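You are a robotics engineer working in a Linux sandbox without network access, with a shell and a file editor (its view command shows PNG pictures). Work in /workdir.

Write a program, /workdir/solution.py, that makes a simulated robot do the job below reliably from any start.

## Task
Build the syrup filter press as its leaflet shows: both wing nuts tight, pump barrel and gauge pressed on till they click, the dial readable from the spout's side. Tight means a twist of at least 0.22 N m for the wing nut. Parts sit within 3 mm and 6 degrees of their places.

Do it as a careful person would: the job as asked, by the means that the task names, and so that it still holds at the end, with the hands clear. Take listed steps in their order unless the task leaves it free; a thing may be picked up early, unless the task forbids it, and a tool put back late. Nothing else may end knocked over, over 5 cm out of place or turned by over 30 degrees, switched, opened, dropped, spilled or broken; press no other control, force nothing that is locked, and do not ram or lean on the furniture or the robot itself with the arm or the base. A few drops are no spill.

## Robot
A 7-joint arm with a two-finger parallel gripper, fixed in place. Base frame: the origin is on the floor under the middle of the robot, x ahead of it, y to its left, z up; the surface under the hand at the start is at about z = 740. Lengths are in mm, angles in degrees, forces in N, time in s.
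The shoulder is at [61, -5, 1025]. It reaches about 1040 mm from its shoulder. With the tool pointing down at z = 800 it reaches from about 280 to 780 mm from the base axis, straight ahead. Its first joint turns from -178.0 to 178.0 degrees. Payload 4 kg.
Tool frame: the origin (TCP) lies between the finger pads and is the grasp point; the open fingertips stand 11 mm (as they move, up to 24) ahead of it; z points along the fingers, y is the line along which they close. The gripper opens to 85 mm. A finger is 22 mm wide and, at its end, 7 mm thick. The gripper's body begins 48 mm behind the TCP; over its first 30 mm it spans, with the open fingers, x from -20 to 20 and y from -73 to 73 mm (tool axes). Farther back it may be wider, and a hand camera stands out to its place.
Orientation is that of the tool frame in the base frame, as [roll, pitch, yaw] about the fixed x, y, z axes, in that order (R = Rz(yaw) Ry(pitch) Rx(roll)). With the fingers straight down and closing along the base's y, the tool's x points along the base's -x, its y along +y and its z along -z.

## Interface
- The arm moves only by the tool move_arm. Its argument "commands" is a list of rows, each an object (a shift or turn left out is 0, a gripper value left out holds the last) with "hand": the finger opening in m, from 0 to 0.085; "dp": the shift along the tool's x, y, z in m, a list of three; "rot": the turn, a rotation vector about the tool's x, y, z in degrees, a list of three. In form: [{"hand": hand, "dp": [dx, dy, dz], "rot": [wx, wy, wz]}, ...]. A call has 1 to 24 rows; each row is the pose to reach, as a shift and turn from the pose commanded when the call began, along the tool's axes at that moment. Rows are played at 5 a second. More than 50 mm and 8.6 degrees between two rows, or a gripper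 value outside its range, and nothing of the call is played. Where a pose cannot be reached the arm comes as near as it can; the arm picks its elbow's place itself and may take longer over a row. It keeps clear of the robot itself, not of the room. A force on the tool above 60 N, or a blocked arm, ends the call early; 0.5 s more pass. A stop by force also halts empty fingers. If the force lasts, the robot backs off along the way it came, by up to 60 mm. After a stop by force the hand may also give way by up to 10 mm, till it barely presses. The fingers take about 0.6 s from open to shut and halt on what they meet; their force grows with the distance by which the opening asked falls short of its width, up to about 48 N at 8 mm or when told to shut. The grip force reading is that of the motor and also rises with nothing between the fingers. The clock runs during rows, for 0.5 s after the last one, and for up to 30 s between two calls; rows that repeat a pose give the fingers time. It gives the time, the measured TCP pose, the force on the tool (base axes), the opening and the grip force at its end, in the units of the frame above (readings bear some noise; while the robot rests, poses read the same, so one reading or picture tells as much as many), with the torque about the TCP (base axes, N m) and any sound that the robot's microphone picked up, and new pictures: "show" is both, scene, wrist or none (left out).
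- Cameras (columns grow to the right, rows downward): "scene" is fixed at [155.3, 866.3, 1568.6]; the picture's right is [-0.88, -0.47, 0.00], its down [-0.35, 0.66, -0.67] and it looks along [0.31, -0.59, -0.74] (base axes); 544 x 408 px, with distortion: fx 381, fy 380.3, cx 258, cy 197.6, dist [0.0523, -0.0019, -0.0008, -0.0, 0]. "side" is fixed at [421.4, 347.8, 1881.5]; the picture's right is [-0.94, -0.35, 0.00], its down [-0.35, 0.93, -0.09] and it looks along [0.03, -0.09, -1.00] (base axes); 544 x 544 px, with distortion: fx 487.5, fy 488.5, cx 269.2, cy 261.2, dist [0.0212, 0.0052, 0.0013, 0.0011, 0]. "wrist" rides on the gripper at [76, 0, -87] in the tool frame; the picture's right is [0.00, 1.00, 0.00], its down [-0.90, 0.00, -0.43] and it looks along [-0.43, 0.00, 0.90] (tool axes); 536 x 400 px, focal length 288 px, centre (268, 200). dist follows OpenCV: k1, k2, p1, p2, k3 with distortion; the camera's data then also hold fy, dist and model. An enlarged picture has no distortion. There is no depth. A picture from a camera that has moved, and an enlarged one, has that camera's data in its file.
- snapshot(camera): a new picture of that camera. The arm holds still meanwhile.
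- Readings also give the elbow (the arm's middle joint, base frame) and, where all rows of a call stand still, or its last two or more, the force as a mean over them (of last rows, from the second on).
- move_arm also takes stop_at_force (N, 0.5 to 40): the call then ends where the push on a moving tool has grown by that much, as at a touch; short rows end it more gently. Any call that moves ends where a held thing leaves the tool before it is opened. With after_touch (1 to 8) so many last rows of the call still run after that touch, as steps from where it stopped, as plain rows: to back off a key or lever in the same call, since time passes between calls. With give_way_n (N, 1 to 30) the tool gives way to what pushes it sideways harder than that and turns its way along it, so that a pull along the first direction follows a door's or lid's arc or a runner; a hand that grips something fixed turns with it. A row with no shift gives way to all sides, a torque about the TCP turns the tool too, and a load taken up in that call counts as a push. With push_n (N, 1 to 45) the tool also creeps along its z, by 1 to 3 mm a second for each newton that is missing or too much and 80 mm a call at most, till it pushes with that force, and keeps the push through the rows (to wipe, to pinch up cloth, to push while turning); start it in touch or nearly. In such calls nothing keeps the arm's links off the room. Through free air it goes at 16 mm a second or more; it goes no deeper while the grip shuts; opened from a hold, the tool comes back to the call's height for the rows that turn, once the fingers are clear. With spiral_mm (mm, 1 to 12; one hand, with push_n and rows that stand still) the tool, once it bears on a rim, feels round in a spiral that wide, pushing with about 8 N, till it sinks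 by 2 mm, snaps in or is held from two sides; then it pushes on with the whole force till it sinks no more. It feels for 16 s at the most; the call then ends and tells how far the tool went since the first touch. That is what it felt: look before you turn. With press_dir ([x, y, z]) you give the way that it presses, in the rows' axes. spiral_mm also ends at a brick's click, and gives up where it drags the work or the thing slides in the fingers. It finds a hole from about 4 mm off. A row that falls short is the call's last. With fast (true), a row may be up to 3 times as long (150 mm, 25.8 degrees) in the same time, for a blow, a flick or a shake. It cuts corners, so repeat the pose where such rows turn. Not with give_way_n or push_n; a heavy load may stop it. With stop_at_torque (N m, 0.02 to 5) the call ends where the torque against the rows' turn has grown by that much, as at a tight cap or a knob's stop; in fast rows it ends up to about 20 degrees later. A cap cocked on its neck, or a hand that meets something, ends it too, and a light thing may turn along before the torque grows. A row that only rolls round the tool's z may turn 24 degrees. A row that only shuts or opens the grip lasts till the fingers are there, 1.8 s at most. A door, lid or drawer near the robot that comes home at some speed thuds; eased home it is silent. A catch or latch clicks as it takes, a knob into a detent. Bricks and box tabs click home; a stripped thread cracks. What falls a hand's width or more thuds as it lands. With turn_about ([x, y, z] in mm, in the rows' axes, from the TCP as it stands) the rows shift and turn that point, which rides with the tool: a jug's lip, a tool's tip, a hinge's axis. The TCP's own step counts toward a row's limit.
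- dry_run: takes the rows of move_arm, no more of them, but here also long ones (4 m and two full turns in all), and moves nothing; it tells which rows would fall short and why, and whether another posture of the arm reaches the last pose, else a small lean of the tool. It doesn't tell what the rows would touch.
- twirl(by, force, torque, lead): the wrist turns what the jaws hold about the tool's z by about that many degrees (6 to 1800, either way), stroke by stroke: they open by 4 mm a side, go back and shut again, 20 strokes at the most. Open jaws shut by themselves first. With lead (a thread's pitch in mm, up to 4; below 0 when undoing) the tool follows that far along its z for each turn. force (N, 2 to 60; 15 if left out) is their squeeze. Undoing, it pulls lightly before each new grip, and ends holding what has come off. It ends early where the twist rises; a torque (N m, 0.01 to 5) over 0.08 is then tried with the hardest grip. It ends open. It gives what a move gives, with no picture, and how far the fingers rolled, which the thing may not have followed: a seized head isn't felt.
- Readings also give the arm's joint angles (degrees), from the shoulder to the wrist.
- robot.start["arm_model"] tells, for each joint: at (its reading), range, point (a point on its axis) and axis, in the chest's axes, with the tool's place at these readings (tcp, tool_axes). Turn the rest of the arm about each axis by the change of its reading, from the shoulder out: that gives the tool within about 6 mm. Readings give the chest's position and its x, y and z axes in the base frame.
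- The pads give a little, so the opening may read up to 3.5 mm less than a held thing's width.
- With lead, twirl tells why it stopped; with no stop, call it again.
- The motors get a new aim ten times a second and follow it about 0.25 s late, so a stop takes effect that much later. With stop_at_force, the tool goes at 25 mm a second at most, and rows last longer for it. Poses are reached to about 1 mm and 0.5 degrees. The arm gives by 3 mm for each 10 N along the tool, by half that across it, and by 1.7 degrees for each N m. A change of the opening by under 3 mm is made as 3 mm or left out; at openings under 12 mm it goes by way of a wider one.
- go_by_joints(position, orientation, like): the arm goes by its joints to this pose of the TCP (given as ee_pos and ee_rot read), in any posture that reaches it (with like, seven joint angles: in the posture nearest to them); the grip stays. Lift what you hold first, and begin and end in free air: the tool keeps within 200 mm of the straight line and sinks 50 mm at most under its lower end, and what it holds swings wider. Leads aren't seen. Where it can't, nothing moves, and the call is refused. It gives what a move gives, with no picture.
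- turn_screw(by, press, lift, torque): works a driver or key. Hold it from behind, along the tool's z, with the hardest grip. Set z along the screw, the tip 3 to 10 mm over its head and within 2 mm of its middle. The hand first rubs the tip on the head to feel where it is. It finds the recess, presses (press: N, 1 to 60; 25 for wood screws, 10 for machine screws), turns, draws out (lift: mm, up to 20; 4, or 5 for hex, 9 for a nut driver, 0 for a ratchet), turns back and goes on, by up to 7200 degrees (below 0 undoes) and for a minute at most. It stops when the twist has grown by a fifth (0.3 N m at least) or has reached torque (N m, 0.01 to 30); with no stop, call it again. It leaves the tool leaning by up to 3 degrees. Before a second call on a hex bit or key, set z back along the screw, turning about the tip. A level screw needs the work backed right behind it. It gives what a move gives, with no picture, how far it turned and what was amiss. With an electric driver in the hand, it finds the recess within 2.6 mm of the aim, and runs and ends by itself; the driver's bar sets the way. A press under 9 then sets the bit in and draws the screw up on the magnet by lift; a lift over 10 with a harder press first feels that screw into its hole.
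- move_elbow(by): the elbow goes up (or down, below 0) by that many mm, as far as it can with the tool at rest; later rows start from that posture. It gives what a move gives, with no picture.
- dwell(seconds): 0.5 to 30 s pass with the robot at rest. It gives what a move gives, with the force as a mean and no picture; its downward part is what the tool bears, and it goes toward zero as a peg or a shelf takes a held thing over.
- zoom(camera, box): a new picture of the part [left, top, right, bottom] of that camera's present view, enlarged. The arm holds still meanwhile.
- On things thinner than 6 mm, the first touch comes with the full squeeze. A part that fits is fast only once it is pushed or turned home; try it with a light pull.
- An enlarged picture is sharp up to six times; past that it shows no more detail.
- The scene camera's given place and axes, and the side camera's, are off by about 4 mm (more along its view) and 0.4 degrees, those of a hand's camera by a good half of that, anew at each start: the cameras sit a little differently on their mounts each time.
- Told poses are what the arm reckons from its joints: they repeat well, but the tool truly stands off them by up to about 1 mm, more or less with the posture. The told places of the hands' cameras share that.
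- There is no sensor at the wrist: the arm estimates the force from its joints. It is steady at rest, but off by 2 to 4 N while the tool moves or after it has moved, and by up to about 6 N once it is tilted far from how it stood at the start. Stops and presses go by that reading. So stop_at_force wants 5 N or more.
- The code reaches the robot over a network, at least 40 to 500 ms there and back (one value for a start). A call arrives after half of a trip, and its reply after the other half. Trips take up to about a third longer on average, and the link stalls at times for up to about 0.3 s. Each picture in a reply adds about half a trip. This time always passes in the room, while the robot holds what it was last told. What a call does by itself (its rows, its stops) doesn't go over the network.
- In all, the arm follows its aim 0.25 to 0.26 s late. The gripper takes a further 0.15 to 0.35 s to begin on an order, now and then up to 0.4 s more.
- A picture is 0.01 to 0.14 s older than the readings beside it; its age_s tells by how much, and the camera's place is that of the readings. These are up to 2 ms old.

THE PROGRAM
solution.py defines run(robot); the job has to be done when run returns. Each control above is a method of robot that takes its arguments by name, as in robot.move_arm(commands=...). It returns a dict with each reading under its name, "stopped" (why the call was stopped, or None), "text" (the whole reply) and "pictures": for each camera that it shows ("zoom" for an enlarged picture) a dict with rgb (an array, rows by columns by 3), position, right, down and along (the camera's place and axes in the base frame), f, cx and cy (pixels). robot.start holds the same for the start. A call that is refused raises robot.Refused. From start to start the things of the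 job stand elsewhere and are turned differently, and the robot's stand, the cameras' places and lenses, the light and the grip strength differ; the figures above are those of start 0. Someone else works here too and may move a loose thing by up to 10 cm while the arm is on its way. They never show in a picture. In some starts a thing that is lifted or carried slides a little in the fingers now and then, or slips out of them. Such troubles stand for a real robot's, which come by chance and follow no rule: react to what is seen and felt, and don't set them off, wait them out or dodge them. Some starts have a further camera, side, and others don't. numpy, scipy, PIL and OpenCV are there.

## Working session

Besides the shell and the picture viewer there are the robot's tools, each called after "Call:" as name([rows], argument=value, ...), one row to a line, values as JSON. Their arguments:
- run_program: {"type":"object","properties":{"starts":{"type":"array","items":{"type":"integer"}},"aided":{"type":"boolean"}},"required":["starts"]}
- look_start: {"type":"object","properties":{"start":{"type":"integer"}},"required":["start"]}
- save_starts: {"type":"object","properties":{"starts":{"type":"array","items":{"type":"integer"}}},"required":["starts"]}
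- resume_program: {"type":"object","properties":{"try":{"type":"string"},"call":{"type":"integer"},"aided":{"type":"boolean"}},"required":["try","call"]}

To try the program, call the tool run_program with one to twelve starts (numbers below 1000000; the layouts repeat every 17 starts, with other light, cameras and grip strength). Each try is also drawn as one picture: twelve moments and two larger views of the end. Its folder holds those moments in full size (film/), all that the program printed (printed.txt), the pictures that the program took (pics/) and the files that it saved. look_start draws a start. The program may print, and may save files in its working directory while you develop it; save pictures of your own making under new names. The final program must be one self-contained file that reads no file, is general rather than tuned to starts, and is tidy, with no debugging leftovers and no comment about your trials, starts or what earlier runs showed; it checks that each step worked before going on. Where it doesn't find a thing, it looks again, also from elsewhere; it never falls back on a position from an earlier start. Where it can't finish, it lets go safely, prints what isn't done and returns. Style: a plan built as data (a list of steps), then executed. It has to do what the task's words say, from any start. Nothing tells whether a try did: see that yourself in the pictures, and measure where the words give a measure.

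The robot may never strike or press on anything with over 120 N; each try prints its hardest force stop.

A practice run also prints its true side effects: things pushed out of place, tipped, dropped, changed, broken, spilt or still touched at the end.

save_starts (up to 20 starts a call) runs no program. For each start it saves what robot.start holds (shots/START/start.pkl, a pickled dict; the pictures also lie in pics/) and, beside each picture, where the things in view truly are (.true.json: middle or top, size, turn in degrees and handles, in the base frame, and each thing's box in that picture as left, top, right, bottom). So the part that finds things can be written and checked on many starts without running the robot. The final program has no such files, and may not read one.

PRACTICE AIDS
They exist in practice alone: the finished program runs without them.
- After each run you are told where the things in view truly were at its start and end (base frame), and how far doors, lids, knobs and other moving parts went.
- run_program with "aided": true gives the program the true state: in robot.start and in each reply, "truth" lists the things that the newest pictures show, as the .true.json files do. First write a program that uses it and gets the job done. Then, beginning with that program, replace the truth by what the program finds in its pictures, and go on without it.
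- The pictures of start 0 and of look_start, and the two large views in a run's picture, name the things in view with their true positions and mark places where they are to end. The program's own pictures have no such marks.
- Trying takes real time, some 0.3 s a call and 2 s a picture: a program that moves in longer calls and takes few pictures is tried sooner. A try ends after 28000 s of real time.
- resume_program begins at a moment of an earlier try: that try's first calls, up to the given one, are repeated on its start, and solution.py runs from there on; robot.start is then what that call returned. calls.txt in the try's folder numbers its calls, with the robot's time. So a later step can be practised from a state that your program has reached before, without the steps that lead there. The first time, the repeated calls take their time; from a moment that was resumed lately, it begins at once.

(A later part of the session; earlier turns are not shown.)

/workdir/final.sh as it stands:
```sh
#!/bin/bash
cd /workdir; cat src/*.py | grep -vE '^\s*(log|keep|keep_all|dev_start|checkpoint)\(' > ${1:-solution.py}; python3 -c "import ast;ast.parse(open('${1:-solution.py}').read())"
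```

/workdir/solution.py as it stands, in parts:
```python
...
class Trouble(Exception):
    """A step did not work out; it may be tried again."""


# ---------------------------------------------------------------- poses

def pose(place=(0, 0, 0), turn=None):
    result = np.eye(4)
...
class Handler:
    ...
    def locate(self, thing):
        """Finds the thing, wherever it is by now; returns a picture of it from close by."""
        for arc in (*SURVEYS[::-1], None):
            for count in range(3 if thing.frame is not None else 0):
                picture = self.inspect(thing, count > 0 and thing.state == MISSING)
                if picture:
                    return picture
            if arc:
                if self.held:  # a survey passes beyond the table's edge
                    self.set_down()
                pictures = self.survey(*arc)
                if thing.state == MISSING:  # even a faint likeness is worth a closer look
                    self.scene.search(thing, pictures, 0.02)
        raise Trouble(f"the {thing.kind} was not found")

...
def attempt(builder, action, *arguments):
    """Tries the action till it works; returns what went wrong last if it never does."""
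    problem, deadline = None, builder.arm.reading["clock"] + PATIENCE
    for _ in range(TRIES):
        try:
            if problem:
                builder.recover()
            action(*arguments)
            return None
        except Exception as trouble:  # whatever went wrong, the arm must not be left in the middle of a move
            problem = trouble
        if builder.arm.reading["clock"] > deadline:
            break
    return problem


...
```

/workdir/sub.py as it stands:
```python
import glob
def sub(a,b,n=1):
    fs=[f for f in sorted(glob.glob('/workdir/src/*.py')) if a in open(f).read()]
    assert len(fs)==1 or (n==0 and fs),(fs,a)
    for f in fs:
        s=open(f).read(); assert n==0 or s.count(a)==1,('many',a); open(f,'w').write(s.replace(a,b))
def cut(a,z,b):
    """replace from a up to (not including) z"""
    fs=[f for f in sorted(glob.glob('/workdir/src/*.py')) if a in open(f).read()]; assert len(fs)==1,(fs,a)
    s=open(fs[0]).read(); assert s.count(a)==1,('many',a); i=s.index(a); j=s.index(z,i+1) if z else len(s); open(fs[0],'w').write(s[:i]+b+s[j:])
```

```bash
cd /workdir && ./final.sh; for s in 92 75; do echo == $s; awk '$1>40 && $1<900' runs/038_start$s/log.txt | grep -E "=====|TROUBLE|HEARD|None \[[0-9]{3}|grip barrel|down |stock|far|search barrel 0.[2-9].*k[0-9]" | awk '/ grip barrel/{g=$0;next} {if(g)print g; g=""; print}' | cut -c1-115 | head -32; done; grep TROUBLE runs/038_start92/log.txt | head -9 | cut -c1-80; grep -h CHECKPOINT runs/038_start92/log.txt | sed -n '1,4p'; for d in runs/034_* runs/027_* runs/025_*; do grep -c "was not found" $d/log.txt; done | tr '\n' ' '
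```

```text
== 92
   66 search barrel 0.35 [574.6 364.7 756.3] 91.49 k2 k3
   75 grip barrel 78.60 False slant 10.00 [-1.3 9.5 39.0]
   97 down None [-2.5 -0.8 17.9] [0.4 -1.3 -3.2] slant 25.02
   97 TROUBLE the barrel did not get down to its resting place
  121 down TOUCH [0.4 0.9 -0.4] [-0.5 -1.1 -0.7] slant 31.71
  124 None [838.4 385.9 756.7]
  134 ===== back 80
  141 search barrel 0.27 [823.9 421.6 756.6] 88.56 k9 k10
  153 search barrel 0.23 [822.9 422.0 757.5] 89.83 k11 k12
  168 search barrel 0.41 [823.2 422.7 754.2] 88.36 k13 k14
  175 grip barrel 78.60 False slant 30.00 [-4.9 8.2 39.1]
  191    HEARD thud
  191 TROUBLE the arm was stopped: stopped in row 3: the held thing left the tool; the commanded pose is now the me
  193    HEARD thud, thud
  268 stock s24 ['barrel']
  385 stock s31 ['barrel']
  500 stock s38 ['barrel']
  591 TROUBLE the barrel was not found
  691 stock s51 ['barrel']
  806 stock s58 ['barrel']
== 75
   72 search barrel 0.37 [573.4 365.0 755.8] 89.55 k2 k3
   87 grip barrel 33 False slant 30.00 [-1.7 17.7 50.2]
  112 down TOUCH [-0.0 0.5 -0.3] [0.9 -0.1 0.7] slant 35.88
  116 None [838.0 385.4 757.0]
  126 ===== back 30
  133 search barrel 0.38 [804.0 365.2 755.8] 88.58 k8 k9
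  141 search barrel 0.37 [804.2 364.8 757.5] 89.33 k10 k11
  148 grip barrel 33 True slant 40.00 [0.6 8.7 52.8]
  179 down TOUCH [0.1 0.1 -1.2] [0.4 2.2 0.6] slant 40.20
  182 None [616.1 344.1 755.8] 91.00
  182 ===== away 105
  192 search barrel 0.35 [593.2 377.8 756.1] 90.00 k16 k17
  201 grip barrel 78.60 False slant 0.00 [-0.2 9.6 39.5]
  222 down TOUCH [1.1 0.1 -1.3] [-0.3 1.0 0.9] slant 33.40
  226 None [839.1 385.1 756.0]
  236 ===== back 105
  243 search barrel 0.40 [813.0 415.1 756.5] 89.47 k22 k23
  251 search barrel 0.35 [813.8 413.6 757.3] 88.03 k24 k25
  260 grip barrel 78.60 False slant 30.00 [-4.4 8.5 39.3]
  296 down TOUCH [0.2 0.3 -1.3] [1.1 2.4 0.5] slant 41.90
  299 None [249.1 335.4 756.0] 89.49
  299 ===== away 160
  308 search barrel 0.37 [265.7 370.9 755.8] 88.88 k30 k31
  331 grip barrel 78.60 False slant 0.00 [0.1 9.6 39.4]
  360 down TOUCH [0.3 0.6 -0.5] [0.2 -2.4 1.3] slant 68.10
  364 None [838.3 385.5 756.6]
  374 ===== back 160
  385 search barrel 0.34 [875.2 375.5 756.5] 90.43 k36 k37
  395 search barrel 0.33 [875.5 374.2 758.4] 91.90 k38 k39
  412 grip barrel 33 True slant 45.00 [0.1 8.0 68.0]
  441 down TOUCH [0.3 0.4 2.1] [0.2 -1.2 0.6] slant 45.21
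  445 None [615.3 344.2 781.4] 0.32
   97 TROUBLE the barrel did not get down to its resting place
  191 TROUBLE the arm was stopped: stopped in row 3: the held thing left the too
  591 TROUBLE the barrel was not found
 1001 TROUBLE the barrel was not found
 1402 TROUBLE the barrel was not found
 1755 TROUBLE the barrel was not found
 2162 TROUBLE the barrel was not found
 2527 TROUBLE the barrel was not found
 2926 TROUBLE the barrel was not found
  105 CHECKPOINT t1 call 55 cpu 100
  131 CHECKPOINT t2 call 66 cpu 101
  197 CHECKPOINT t3 call 103 cpu 123
  606 CHECKPOINT t4 call 281 cpu 359
0 0 0 0 0 0 0 0 0 0 0 0 0 0 0 0 0 0 0 0 0 0 5 0 5 0 0 0 0 0 0 0 0 0 0 
```

```bash
cd /workdir && python3 - <<'E'
import sys; sys.path.insert(0,'/workdir')
from sub import *
sub('''    """A step did not work out; it may be tried again."""
''','''    """A step did not work out; it may be tried again."""


class Lost(Trouble):
    """A thing did not show in any survey of the table."""
''')
sub('''raise Trouble(f"the {thing.kind} was not found")''','''raise Lost(f"the {thing.kind} was not found")''')
sub('''            problem = trouble
''','''            if isinstance(trouble, Lost) and isinstance(problem, Lost):
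                break
            problem = trouble
''')
E
./final.sh; cp solution.py final_v1.py; awk 'length>120' solution.py; grep -nE "\b(log|keep|keep_all|why|checkpoint|dev_start|open)\(" solution.py | grep -v "np\.log"; python3 - <<'E'
import ast,builtins,symtable
src=open('/workdir/solution.py').read(); ns={'__name__':'solution'}
import sys,types; m=types.ModuleType('solution'); sys.modules['solution']=m; exec(compile(src,'solution.py','exec'),m.__dict__)
def walk(t):
    for s in t.get_symbols():
        if s.is_global() and s.is_referenced() and s.get_name() not in m.__dict__ and not hasattr(builtins,s.get_name()): print('UNDEFINED',t.get_name(),s.get_name())
        if t.get_type()=='function' and s.is_local() and not s.is_referenced() and not s.is_parameter() and not s.get_name().startswith(('_','.')) and not any(s.get_name() in c.get_identifiers() for c in t.get_children()): print('unused',t.get_name(),s.get_name())
    for c in t.get_children(): walk(c)
walk(symtable.symtable(src,'s','exec'))
E
sed -n '/^def attempt/,$p' solution.py
```

```text
UNDEFINED top x
UNDEFINED top tilt
unused turned count
unused __init__ side
unused patches side
unused finger_pair side
unused hand links
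unused hand side
unused search_lines depth
unused guesses colour
unused guesses pictures
unused guesses most
unused neighbours points
unused resting centred
unused pinches depths
unused pinches width
unused settled tip
unused settled pivot
unused push_path tool
unused raised inward
unused measure_held pivot
unused seats place
unused seats yaw
unused either_side way
unused straddle place
unused press_home place
unused press_home yaw
unused press_home depth
def attempt(builder, action, *arguments):
    """Tries the action till it works; returns what went wrong last if it never does."""
    problem, deadline = None, builder.arm.reading["clock"] + PATIENCE
    for _ in range(TRIES):
        try:
            if problem:
                builder.recover()
            action(*arguments)
            return None
        except Exception as trouble:  # whatever went wrong, the arm must not be left in the middle of a move
            if isinstance(trouble, Lost) and isinstance(problem, Lost):
                break
            problem = trouble
        if builder.arm.reading["clock"] > deadline:
            break
    return problem


def run(robot):
    builder = Builder(robot)
    problem, left = attempt(builder, builder.prepare), list(PLAN)
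    while left and not problem:
        problem = attempt(builder, builder.perform, left[0])
        if not problem:
            left.pop(0)
    attempt(builder, builder.leave)
    if problem:
        print(f"Stopped, as {problem}. Not done: {', '.join(step.name for step in left)}.")
    else:
        print("The filter press is built.")
```

Call:
run_program(starts=[104,105,106,107])

```text
start 104: the program ran to its end; ended at 1791 s after 832 calls; force stops 0; side effects: none; picture: runs/039_start104/film.png
truly, at the start (base frame, mm): filter press stand middle [493.0, 177.0, 809.0], turned -92.0 degrees; filter pad middle [428.0, 597.0, 760.0], turned 0.0 degrees; open frame middle [379.0, 19.0, 764.0], turned -1.0 degrees; filter pad middle [428.0, 509.0, 760.0], turned 0.0 degrees; waffle plate middle [376.0, -157.0, 764.0], turned -1.0 degrees; filter pad middle [428.0, 421.0, 760.0], turned 0.0 degrees; open frame middle [481.0, -274.0, 761.0], turned 13.0 degrees; filter pad middle [428.0, 333.0, 760.0], turned 0.0 degrees; head plate middle [377.0, -69.0, 771.0], turned -1.0 degrees; pump plunger middle [635.0, -138.0, 792.0], turned 60.0 degrees; wing nut middle [575.0, 498.0, 755.0], turned -49.0 degrees; wing nut middle [558.0, 355.0, 757.0], turned -90.0 degrees; pump barrel middle [501.0, -154.0, 762.0], turned 95.0 degrees; pressure gauge middle [508.0, -35.0, 760.0], turned -115.0 degrees; filter press leaflet middle [745.0, 225.0, 873.0], turned -87.0 degrees
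truly, at the end (base frame, mm): filter press stand middle [493.0, 177.0, 809.0], turned -92.0 degrees; filter pad middle [493.0, 178.0, 843.0], turned -93.0 degrees; open frame middle [493.0, 177.0, 835.0], turned 87.0 degrees; filter pad middle [493.0, 177.0, 809.0], turned -93.0 degrees; waffle plate middle [494.0, 177.0, 818.0], turned 88.0 degrees; filter pad middle [494.0, 177.0, 792.0], turned -92.0 degrees; open frame middle [493.0, 177.0, 801.0], turned 87.0 degrees; filter pad middle [493.0, 177.0, 826.0], turned -93.0 degrees; head plate middle [493.0, 178.0, 859.0], turned -93.0 degrees; pump plunger middle [494.0, 199.0, 931.0], turned 123.0 degrees; wing nut middle [496.0, 243.0, 873.0], turned 35.0 degrees; wing nut middle [490.0, 111.0, 873.0], turned -151.0 degrees; pump barrel middle [494.0, 199.0, 902.0], turned -115.0 degrees; pressure gauge middle [492.0, 155.0, 876.0], turned -93.0 degrees; filter press leaflet middle [745.0, 225.0, 873.0], turned -87.0 degrees; filter pad tray middle [470.0, 465.0, 749.0], turned -90.0 degrees
The filter press is built.

start 105: the program ran to its end; ended at 1620 s after 785 calls; force stops 0; side effects: none; picture: runs/039_start105/film.png
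truly, at the start (base frame, mm): filter press stand middle [365.0, 502.0, 809.0], turned -123.0 degrees; filter pad middle [22.0, 725.0, 760.0], turned 45.0 degrees; open frame middle [425.0, 310.0, 764.0], turned 44.0 degrees; filter pad middle [84.0, 663.0, 760.0], turned 45.0 degrees; waffle plate middle [548.0, 183.0, 764.0], turned 44.0 degrees; filter pad middle [146.0, 600.0, 760.0], turned 45.0 degrees; open frame middle [586.0, 88.0, 763.0], turned -142.0 degrees; filter pad middle [208.0, 538.0, 760.0], turned 45.0 degrees; head plate middle [486.0, 247.0, 771.0], turned 44.0 degrees; pump plunger middle [672.0, 279.0, 799.0], turned 122.0 degrees; wing nut middle [253.0, 795.0, 749.0], turned 29.0 degrees; wing nut middle [285.0, 646.0, 757.0], turned -45.0 degrees; pump barrel middle [714.0, 337.0, 756.0], turned -51.0 degrees; pressure gauge middle [559.0, 374.0, 760.0], turned -73.0 degrees; filter pad tray middle [145.0, 661.0, 749.0], turned -45.0 degrees
truly, at the end (base frame, mm): filter press stand middle [365.0, 502.0, 809.0], turned -123.0 degrees; filter pad middle [365.0, 503.0, 843.0], turned 57.0 degrees; open frame middle [365.0, 502.0, 835.0], turned 57.0 degrees; filter pad middle [365.0, 502.0, 826.0], turned 57.0 degrees; waffle plate middle [364.0, 503.0, 818.0], turned 57.0 degrees; filter pad middle [366.0, 501.0, 792.0], turned 57.0 degrees; open frame middle [366.0, 502.0, 801.0], turned -123.0 degrees; filter pad middle [366.0, 501.0, 809.0], turned 57.0 degrees; head plate middle [365.0, 502.0, 859.0], turned -123.0 degrees; pump plunger middle [377.0, 519.0, 931.0], turned -177.0 degrees; wing nut middle [400.0, 557.0, 873.0], turned 103.0 degrees; wing nut middle [329.0, 446.0, 873.0], turned -117.0 degrees; pump barrel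 middle [377.0, 520.0, 902.0], turned -134.0 degrees; pressure gauge middle [353.0, 483.0, 876.0], turned -123.0 degrees; filter press leaflet middle [563.0, 653.0, 873.0], turned -50.0 degrees; filter pad tray middle [145.0, 661.0, 749.0], turned -45.0 degrees
The filter press is built.

start 106: the program ran to its end; ended at 1772 s after 805 calls; force stops 0; side effects: none; picture: runs/039_start106/film.png
truly, at the start (base frame, mm): filter press stand middle [383.0, 489.0, 809.0], turned -113.0 degrees; filter pad middle [22.0, 725.0, 760.0], turned 45.0 degrees; open frame middle [415.0, 312.0, 764.0], turned 47.0 degrees; filter pad middle [84.0, 663.0, 760.0], turned 45.0 degrees; waffle plate middle [545.0, 193.0, 764.0], turned 47.0 degrees; filter pad middle [146.0, 600.0, 760.0], turned 45.0 degrees; open frame middle [660.0, 191.0, 762.0], turned -136.0 degrees; filter pad middle [209.0, 538.0, 760.0], turned 45.0 degrees; head plate middle [480.0, 253.0, 771.0], turned 47.0 degrees; pump plunger middle [641.0, 408.0, 792.0], turned -105.0 degrees; wing nut middle [234.0, 808.0, 749.0], turned 57.0 degrees; wing nut middle [285.0, 646.0, 757.0], turned -45.0 degrees; pump barrel middle [710.0, 343.0, 756.0], turned -157.0 degrees; pressure gauge middle [516.0, 396.0, 760.0], turned -43.0 degrees; filter pad tray middle [145.0, 661.0, 749.0], turned -45.0 degrees
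truly, at the end (base frame, mm): filter press stand middle [383.0, 489.0, 809.0], turned -113.0 degrees; filter pad middle [384.0, 489.0, 792.0], turned -113.0 degrees; open frame middle [382.0, 489.0, 835.0], turned 67.0 degrees; filter pad middle [384.0, 490.0, 826.0], turned 67.0 degrees; waffle plate middle [383.0, 489.0, 818.0], turned 67.0 degrees; filter pad middle [383.0, 488.0, 843.0], turned 68.0 degrees; open frame middle [383.0, 489.0, 801.0], turned -113.0 degrees; filter pad middle [384.0, 489.0, 809.0], turned 67.0 degrees; head plate middle [383.0, 489.0, 859.0], turned -112.0 degrees; pump plunger middle [391.0, 509.0, 931.0], turned -78.0 degrees; wing nut middle [409.0, 550.0, 873.0], turned 148.0 degrees; wing nut middle [358.0, 428.0, 873.0], turned -137.0 degrees; pump barrel middle [391.0, 508.0, 902.0], turned -135.0 degrees; pressure gauge middle [374.0, 468.0, 876.0], turned -113.0 degrees; filter press leaflet middle [521.0, 690.0, 873.0], turned -46.0 degrees; press plate tray middle [541.0, 254.0, 750.0], turned -42.0 degrees
The filter press is built.

start 107: the program ran to its end; ended at 1618 s after 801 calls; force stops 0; side effects: none; picture: runs/039_start107/film.png
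truly, at the start (base frame, mm): filter press stand middle [369.0, 394.0, 809.0], turned -136.0 degrees; filter pad middle [33.0, 664.0, 760.0], turned 40.0 degrees; open frame middle [418.0, 265.0, 764.0], turned 41.0 degrees; filter pad middle [90.0, 597.0, 760.0], turned 40.0 degrees; waffle plate middle [533.0, 132.0, 764.0], turned 41.0 degrees; filter pad middle [147.0, 529.0, 760.0], turned 40.0 degrees; open frame middle [576.0, -2.0, 758.0], turned -125.0 degrees; filter pad middle [204.0, 462.0, 760.0], turned 40.0 degrees; head plate middle [476.0, 199.0, 771.0], turned 41.0 degrees; pump plunger middle [682.0, 303.0, 792.0], turned -53.0 degrees; wing nut middle [227.0, 670.0, 755.0], turned 31.0 degrees; wing nut middle [289.0, 563.0, 757.0], turned -50.0 degrees; pump barrel middle [591.0, 275.0, 762.0], turned -141.0 degrees; pressure gauge middle [631.0, 122.0, 760.0], turned -179.0 degrees; press plate tray middle [536.0, 193.0, 750.0], turned -49.0 degrees
truly, at the end (base frame, mm): filter press stand middle [368.0, 394.0, 809.0], turned -137.0 degrees; filter pad middle [368.0, 394.0, 843.0], turned 44.0 degrees; open frame middle [368.0, 393.0, 835.0], turned 44.0 degrees; filter pad middle [369.0, 395.0, 826.0], turned 44.0 degrees; waffle plate middle [369.0, 395.0, 818.0], turned 43.0 degrees; filter pad middle [369.0, 394.0, 809.0], turned 43.0 degrees; open frame middle [369.0, 394.0, 801.0], turned -137.0 degrees; filter pad middle [368.0, 394.0, 792.0], turned 43.0 degrees; head plate middle [369.0, 394.0, 859.0], turned -137.0 degrees; pump plunger middle [385.0, 410.0, 931.0], turned -64.0 degrees; wing nut middle [417.0, 439.0, 873.0], turned 56.0 degrees; wing nut middle [321.0, 348.0, 873.0], turned -123.0 degrees; pump barrel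 middle [384.0, 409.0, 902.0], turned -76.0 degrees; pressure gauge middle [353.0, 379.0, 876.0], turned -137.0 degrees; filter press leaflet middle [524.0, 621.0, 873.0], turned -53.0 degrees; press plate tray middle [540.0, 190.0, 750.0], turned -49.0 degrees
The filter press is built.
```

```bash
cd /workdir; cmp solution.py final_v1.py && echo same; for d in runs/039_* runs/034_*; do echo $d $(stat -c %w $d | cut -c12-19) $(find $d -type f -printf '%TT\n' | sort | sed -n '1p;$p' | cut -c1-8); done; for d in runs/039_*; do echo $d $(grep -ci "left the tool" $d/calls.txt); done; sed -n '300,304p' runs/039_start104/calls.txt | cut -c1-200; uptime; ps aux --sort=-%cpu | head -4 | cut -c1-150
```

```text
same
runs/039_start104 06:12:15 00:00:00 07:05:37
runs/039_start105 06:12:16 00:00:00 07:03:30
runs/039_start106 06:12:15 00:00:00 07:06:06
runs/039_start107 06:12:15 00:00:00 07:04:29
runs/034_start1000 19:55:25 00:00:00 21:17:34
runs/034_start1014 19:55:05 00:00:00 20:56:09
runs/034_start1024 19:54:44 00:00:00 20:56:54
runs/034_start1028 19:55:06 00:00:00 20:50:57
runs/034_start1041 19:54:44 00:00:00 20:50:54
runs/034_start1046 19:54:43 00:00:00 20:50:23
runs/034_start1047 19:55:27 00:00:00 20:56:56
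runs/034_start1052 19:55:04 00:00:00 20:52:14
runs/034_start1060 19:55:05 00:00:00 20:51:09
runs/034_start1062 19:55:23 00:00:00 20:59:47
runs/034_start99 19:54:44 00:00:00 20:55:23
runs/039_start104 0
runs/039_start105 0
runs/039_start106 0
runs/039_start107 0
300 528.6 s move_arm
301 533.5 s go_by_joints
302 534.8 s move_arm
303 535.0 s zoom
304 537.0 s move_arm
 07:24:40 up 1 day,  5:54,  0 users,  load average: 0.00, 0.01, 0.13
USER       PID %CPU %MEM    VSZ   RSS TTY      STAT START   TIME COMMAND
agent    12112  5.0  0.0   5652  2912 ?        S    07:24   0:00 bash /dev/fd/3
root         1  0.4  0.3  66488 14328 ?        S<Ll Dec29   7:37 /process_api --firecracker-init --addr 0.0.0.0:2024 --max-ws-buffer-size 32768 --bloc
```

Call:
run_program(starts=[108,109,110,111,112,113])

```text
start 108: the program ran to its end; ended at 1490 s after 752 calls; force stops 1, the hardest at 60 N; side effects: none; picture: runs/040_start108/film.png
truly, at the start (base frame, mm): filter press stand middle [481.0, 81.0, 809.0], turned -83.0 degrees; filter pad middle [428.0, 497.0, 760.0], turned 0.0 degrees; open frame middle [430.0, -85.0, 764.0], turned 0.0 degrees; filter pad middle [428.0, 409.0, 760.0], turned 0.0 degrees; waffle plate middle [430.0, -261.0, 764.0], turned 0.0 degrees; filter pad middle [428.0, 321.0, 760.0], turned 0.0 degrees; open frame middle [528.0, -378.0, 760.0], turned -1.0 degrees; filter pad middle [428.0, 233.0, 760.0], turned 0.0 degrees; head plate middle [430.0, -173.0, 771.0], turned 0.0 degrees; pump plunger middle [647.0, -143.0, 792.0], turned -167.0 degrees; wing nut middle [565.0, 399.0, 755.0], turned 106.0 degrees; wing nut middle [558.0, 230.0, 755.0], turned 32.0 degrees; pump barrel middle [580.0, -263.0, 786.0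], turned 163.0 degrees; pressure gauge middle [560.0, -78.0, 760.0], turned -142.0 degrees; filter pad tray middle [470.0, 365.0, 749.0], turned -90.0 degrees; filter press leaflet middle [755.0, 116.0, 873.0], turned -83.0 degrees
truly, at the end (base frame, mm): filter press stand middle [481.0, 81.0, 809.0], turned -83.0 degrees; filter pad middle [480.0, 81.0, 843.0], turned -83.0 degrees; open frame middle [482.0, 81.0, 835.0], turned 97.0 degrees; filter pad middle [482.0, 81.0, 792.0], turned -84.0 degrees; waffle plate middle [481.0, 80.0, 818.0], turned 96.0 degrees; filter pad middle [482.0, 80.0, 826.0], turned -83.0 degrees; open frame middle [482.0, 81.0, 801.0], turned 96.0 degrees; filter pad middle [481.0, 81.0, 809.0], turned -84.0 degrees; head plate middle [482.0, 81.0, 859.0], turned -83.0 degrees; pump plunger middle [479.0, 101.0, 931.0], turned -158.0 degrees; wing nut middle [489.0, 16.0, 873.0], turned -7.0 degrees; wing nut middle [474.0, 147.0, 873.0], turned 5.0 degrees; pump barrel middle [479.0, 102.0, 902.0], turned -122.0 degrees; pressure gauge middle [485.0, 58.0, 876.0], turned -83.0 degrees; filter press leaflet middle [755.0, 116.0, 873.0], turned -83.0 degrees; filter pad tray middle [470.0, 365.0, 749.0], turned -90.0 degrees
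The filter press is built.

start 109: the program ran to its end; ended at 2093 s after 899 calls; force stops 0; side effects: none; picture: runs/040_start109/film.png
truly, at the start (base frame, mm): filter press stand middle [279.0, 462.0, 809.0], turned -35.0 degrees; filter pad middle [-49.0, 725.0, 760.0], turned 45.0 degrees; open frame middle [339.0, 276.0, 764.0], turned 51.0 degrees; filter pad middle [13.0, 663.0, 760.0], turned 45.0 degrees; waffle plate middle [475.0, 164.0, 764.0], turned 51.0 degrees; filter pad middle [76.0, 600.0, 760.0], turned 45.0 degrees; open frame middle [606.0, 145.0, 760.0], turned -141.0 degrees; filter pad middle [138.0, 538.0, 760.0], turned 45.0 degrees; head plate middle [407.0, 220.0, 771.0], turned 51.0 degrees; pump plunger middle [545.0, 291.0, 798.0], turned -141.0 degrees; wing nut middle [171.0, 761.0, 750.0], turned -140.0 degrees; wing nut middle [148.0, 678.0, 755.0], turned 118.0 degrees; pump barrel middle [568.0, 405.0, 756.0], turned -171.0 degrees; pressure gauge middle [434.0, 366.0, 760.0], turned -39.0 degrees; press plate tray middle [467.0, 225.0, 750.0], turned -39.0 degrees
truly, at the end (base frame, mm): filter press stand middle [279.0, 462.0, 809.0], turned -35.0 degrees; filter pad middle [280.0, 463.0, 792.0], turned -35.0 degrees; open frame middle [279.0, 464.0, 835.0], turned 145.0 degrees; filter pad middle [278.0, 463.0, 843.0], turned -36.0 degrees; waffle plate middle [279.0, 463.0, 818.0], turned 145.0 degrees; filter pad middle [280.0, 463.0, 809.0], turned -35.0 degrees; open frame middle [279.0, 463.0, 801.0], turned -35.0 degrees; filter pad middle [280.0, 462.0, 826.0], turned -35.0 degrees; head plate middle [279.0, 463.0, 859.0], turned -35.0 degrees; pump plunger middle [262.0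, 475.0, 931.0], turned -69.0 degrees; wing nut middle [333.0, 424.0, 873.0], turned -164.0 degrees; wing nut middle [225.0, 500.0, 873.0], turned 1.0 degrees; pump barrel middle [262.0, 475.0, 902.0], turned -119.0 degrees; pressure gauge middle [298.0, 450.0, 876.0], turned -36.0 degrees; filter press leaflet middle [429.0, 669.0, 873.0], turned -44.0 degrees; filter pad tray middle [74.0, 661.0, 749.0], turned -45.0 degrees
The filter press is built.

start 110: the program ran to its end; ended at 1903 s after 861 calls; force stops 0; side effects: none; picture: runs/040_start110/film.png
truly, at the start (base frame, mm): filter press stand middle [261.0, 471.0, 809.0], turned -130.0 degrees; filter pad middle [-49.0, 725.0, 760.0], turned 45.0 degrees; open frame middle [346.0, 315.0, 764.0], turned 45.0 degrees; filter pad middle [13.0, 663.0, 760.0], turned 45.0 degrees; waffle plate middle [470.0, 191.0, 764.0], turned 45.0 degrees; filter pad middle [76.0, 600.0, 760.0], turned 45.0 degrees; open frame middle [572.0, 154.0, 764.0], turned -132.0 degrees; filter pad middle [138.0, 538.0, 760.0], turned 45.0 degrees; head plate middle [373.0, 208.0, 771.0], turned -127.0 degrees; pump plunger middle [461.0, 301.0, 798.0], turned -64.0 degrees; wing nut middle [161.0, 733.0, 755.0], turned 29.0 degrees; wing nut middle [214.0, 646.0, 757.0], turned -45.0 degrees; pump barrel middle [610.0, 363.0, 756.0], turned 38.0 degrees; pressure gauge middle [450.0, 395.0, 760.0], turned -45.0 degrees; press plate tray middle [469.0, 252.0, 750.0], turned -45.0 degrees
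truly, at the end (base frame, mm): filter press stand middle [262.0, 470.0, 809.0], turned -130.0 degrees; filter pad middle [262.0, 470.0, 843.0], turned 50.0 degrees; open frame middle [263.0, 470.0, 835.0], turned 50.0 degrees; filter pad middle [263.0, 470.0, 792.0], turned 50.0 degrees; waffle plate middle [261.0, 470.0, 818.0], turned 50.0 degrees; filter pad middle [261.0, 471.0, 826.0], turned 50.0 degrees; open frame middle [262.0, 471.0, 801.0], turned -130.0 degrees; filter pad middle [263.0, 470.0, 809.0], turned 50.0 degrees; head plate middle [262.0, 471.0, 859.0], turned -130.0 degrees; pump plunger middle [275.0, 487.0, 931.0], turned -5.0 degrees; wing nut middle [304.0, 521.0, 873.0], turned 21.0 degrees; wing nut middle [220.0, 419.0, 873.0], turned -134.0 degrees; pump barrel middle [276.0, 487.0, 902.0], turned 48.0 degrees; pressure gauge middle [247.0, 453.0, 876.0], turned -130.0 degrees; filter press leaflet middle [487.0, 640.0, 873.0], turned -52.0 degrees; filter pad tray middle [74.0, 661.0, 749.0], turned -45.0 degrees
The filter press is built.

start 111: the program ran to its end; ended at 1714 s after 844 calls; force stops 0; side effects: none; picture: runs/040_start111/film.png
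truly, at the start (base frame, mm): filter press stand middle [395.0, 430.0, 809.0], turned 18.0 degrees; filter pad middle [22.0, 654.0, 760.0], turned 45.0 degrees; open frame middle [419.0, 240.0, 764.0], turned 47.0 degrees; filter pad middle [84.0, 592.0, 760.0], turned 45.0 degrees; waffle plate middle [547.0, 119.0, 764.0], turned 47.0 degrees; filter pad middle [146.0, 530.0, 760.0], turned 45.0 degrees; open frame middle [589.0, -16.0, 758.0], turned 63.0 degrees; filter pad middle [209.0, 467.0, 760.0], turned 45.0 degrees; head plate middle [483.0, 180.0, 771.0], turned 47.0 degrees; pump plunger middle [619.0, 219.0, 798.0], turned -162.0 degrees; wing nut middle [161.0, 694.0, 755.0], turned 160.0 degrees; wing nut middle [312.0, 553.0, 755.0], turned 16.0 degrees; pump barrel middle [655.0, 340.0, 756.0], turned 89.0 degrees; pressure gauge middle [697.0, 155.0, 760.0], turned 175.0 degrees; filter pad tray middle [145.0, 590.0, 749.0], turned -45.0 degrees; filter press leaflet middle [546.0, 599.0, 873.0], turned -47.0 degrees
truly, at the end (base frame, mm): filter press stand middle [395.0, 430.0, 809.0], turned 18.0 degrees; filter pad middle [394.0, 431.0, 792.0], turned 18.0 degrees; open frame middle [396.0, 429.0, 835.0], turned 18.0 degrees; filter pad middle [395.0, 429.0, 843.0], turned 18.0 degrees; waffle plate middle [395.0, 430.0, 818.0], turned 18.0 degrees; filter pad middle [395.0, 429.0, 809.0], turned 19.0 degrees; open frame middle [395.0, 430.0, 801.0], turned -162.0 degrees; filter pad middle [395.0, 431.0, 826.0], turned 18.0 degrees; head plate middle [395.0, 430.0, 859.0], turned 18.0 degrees; pump plunger middle [375.0, 424.0, 931.0], turned -104.0 degrees; wing nut middle [457.0, 451.0, 873.0], turned 11.0 degrees; wing nut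 middle [332.0, 409.0, 873.0], turned 43.0 degrees; pump barrel middle [375.0, 423.0, 902.0], turned 101.0 degrees; pressure gauge middle [417.0, 437.0, 876.0], turned 18.0 degrees; filter press leaflet middle [546.0, 599.0, 873.0], turned -47.0 degrees; press plate tray middle [544.0, 180.0, 750.0], turned -43.0 degrees
The filter press is built.

start 112: the program ran to its end; ended at 1637 s after 882 calls; force stops 0; side effects: none; picture: runs/040_start112/film.png
truly, at the start (base frame, mm): filter press stand middle [509.0, 186.0, 809.0], turned -89.0 degrees; filter pad middle [428.0, 597.0, 760.0], turned 0.0 degrees; open frame middle [424.0, 25.0, 764.0], turned 0.0 degrees; filter pad middle [428.0, 509.0, 760.0], turned 0.0 degrees; waffle plate middle [423.0, -151.0, 764.0], turned 0.0 degrees; filter pad middle [428.0, 421.0, 760.0], turned 0.0 degrees; open frame middle [350.0, -250.0, 761.0], turned 155.0 degrees; filter pad middle [428.0, 333.0, 760.0], turned 0.0 degrees; head plate middle [423.0, -63.0, 771.0], turned 0.0 degrees; pump plunger middle [575.0, -144.0, 798.0], turned 13.0 degrees; wing nut middle [645.0, 466.0, 749.0], turned 142.0 degrees; wing nut middle [558.0, 355.0, 757.0], turned -90.0 degrees; pump barrel middle [644.0, -121.0, 756.0], turned -143.0 degrees; pressure gauge middle [554.0, 8.0, 760.0], turned -90.0 degrees; filter press leaflet middle [720.0, 202.0, 873.0], turned -90.0 degrees; press plate tray middle [465.0, -107.0, 750.0], turned -90.0 degrees
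truly, at the end (base frame, mm): filter press stand middle [509.0, 186.0, 809.0], turned -89.0 degrees; filter pad middle [509.0, 187.0, 843.0], turned -89.0 degrees; open frame middle [509.0, 187.0, 835.0], turned 91.0 degrees; filter pad middle [509.0, 187.0, 792.0], turned -89.0 degrees; waffle plate middle [510.0, 188.0, 818.0], turned 91.0 degrees; filter pad middle [510.0, 187.0, 826.0], turned -89.0 degrees; open frame middle [510.0, 187.0, 801.0], turned -89.0 degrees; filter pad middle [510.0, 187.0, 809.0], turned -89.0 degrees; head plate middle [510.0, 186.0, 859.0], turned -89.0 degrees; pump plunger middle [510.0, 206.0, 931.0], turned 39.0 degrees; wing nut middle [508.0, 252.0, 873.0], turned -12.0 degrees; wing nut middle [510.0, 120.0, 873.0], turned -171.0 degrees; pump barrel middle [510.0, 206.0, 902.0], turned 18.0 degrees; pressure gauge middle [510.0, 163.0, 876.0], turned -89.0 degrees; filter press leaflet middle [720.0, 202.0, 873.0], turned -90.0 degrees; filter pad tray middle [470.0, 465.0, 749.0], turned -90.0 degrees
The filter press is built.

start 113: the program ran to its end; ended at 1888 s after 887 calls; force stops 0; side effects: none; picture: runs/040_start113/film.png
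truly, at the start (base frame, mm): filter press stand middle [406.0, 236.0, 809.0], turned -90.0 degrees; filter pad middle [378.0, 647.0, 760.0], turned 0.0 degrees; open frame middle [322.0, 50.0, 764.0], turned 10.0 degrees; filter pad middle [378.0, 559.0, 760.0], turned 0.0 degrees; waffle plate middle [337.0, -156.0, 764.0], turned 142.0 degrees; filter pad middle [378.0, 471.0, 760.0], turned 0.0 degrees; open frame middle [529.0, -219.0, 756.0], turned -74.0 degrees; filter pad middle [378.0, 383.0, 760.0], turned 0.0 degrees; head plate middle [337.0, -36.0, 771.0], turned 10.0 degrees; pump plunger middle [596.0, -40.0, 792.0], turned 20.0 degrees; wing nut middle [523.0, 514.0, 755.0], turned 104.0 degrees; wing nut middle [503.0, 438.0, 755.0], turned -86.0 degrees; pump barrel middle [456.0, 4.0, 762.0], turned 54.0 degrees; pressure gauge middle [462.0, 70.0, 760.0], turned 35.0 degrees; filter press leaflet middle [679.0, 263.0, 873.0], turned -87.0 degrees; filter pad tray middle [420.0, 515.0, 749.0], turned -90.0 degrees
truly, at the end (base frame, mm): filter press stand middle [404.0, 237.0, 809.0], turned -89.0 degrees; filter pad middle [405.0, 237.0, 843.0], turned -89.0 degrees; open frame middle [405.0, 237.0, 835.0], turned 91.0 degrees; filter pad middle [404.0, 236.0, 792.0], turned -88.0 degrees; waffle plate middle [404.0, 236.0, 818.0], turned -88.0 degrees; filter pad middle [405.0, 237.0, 826.0], turned -88.0 degrees; open frame middle [404.0, 236.0, 801.0], turned -89.0 degrees; filter pad middle [404.0, 236.0, 809.0], turned -89.0 degrees; head plate middle [405.0, 238.0, 859.0], turned -88.0 degrees; pump plunger middle [405.0, 259.0, 931.0], turned 92.0 degrees; wing nut middle [406.0, 171.0, 873.0], turned -48.0 degrees; wing nut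 middle [403.0, 303.0, 873.0], turned -161.0 degrees; pump barrel middle [405.0, 259.0, 902.0], turned 47.0 degrees; pressure gauge middle [406.0, 215.0, 876.0], turned -88.0 degrees; filter press leaflet middle [679.0, 263.0, 873.0], turned -87.0 degrees; filter pad tray middle [420.0, 515.0, 749.0], turned -90.0 degrees
The filter press is built.
```

```bash
cd /workdir; cmp solution.py runs/040_start108/solution.py && cmp solution.py runs/039_start104/solution.py && echo "same file as tried"; for d in runs/039_* runs/040_*; do echo "$d recoveries $(( $(grep -c dwell $d/calls.txt) - 1 ))"; done; awk '{print $4}' runs/040_start108/calls.txt | sort | uniq -c; awk 'NF>4' runs/040_start108/calls.txt | head -5
```

```text
same file as tried
runs/039_start104 recoveries 2
runs/039_start105 recoveries 0
runs/039_start106 recoveries 1
runs/039_start107 recoveries 1
runs/040_start108 recoveries 0
runs/040_start109 recoveries 1
runs/040_start110 recoveries 4
runs/040_start111 recoveries 0
runs/040_start112 recoveries 4
runs/040_start113 recoveries 1
      1 dwell
     38 go_by_joints
    459 move_arm
      6 twirl
    248 zoom
```

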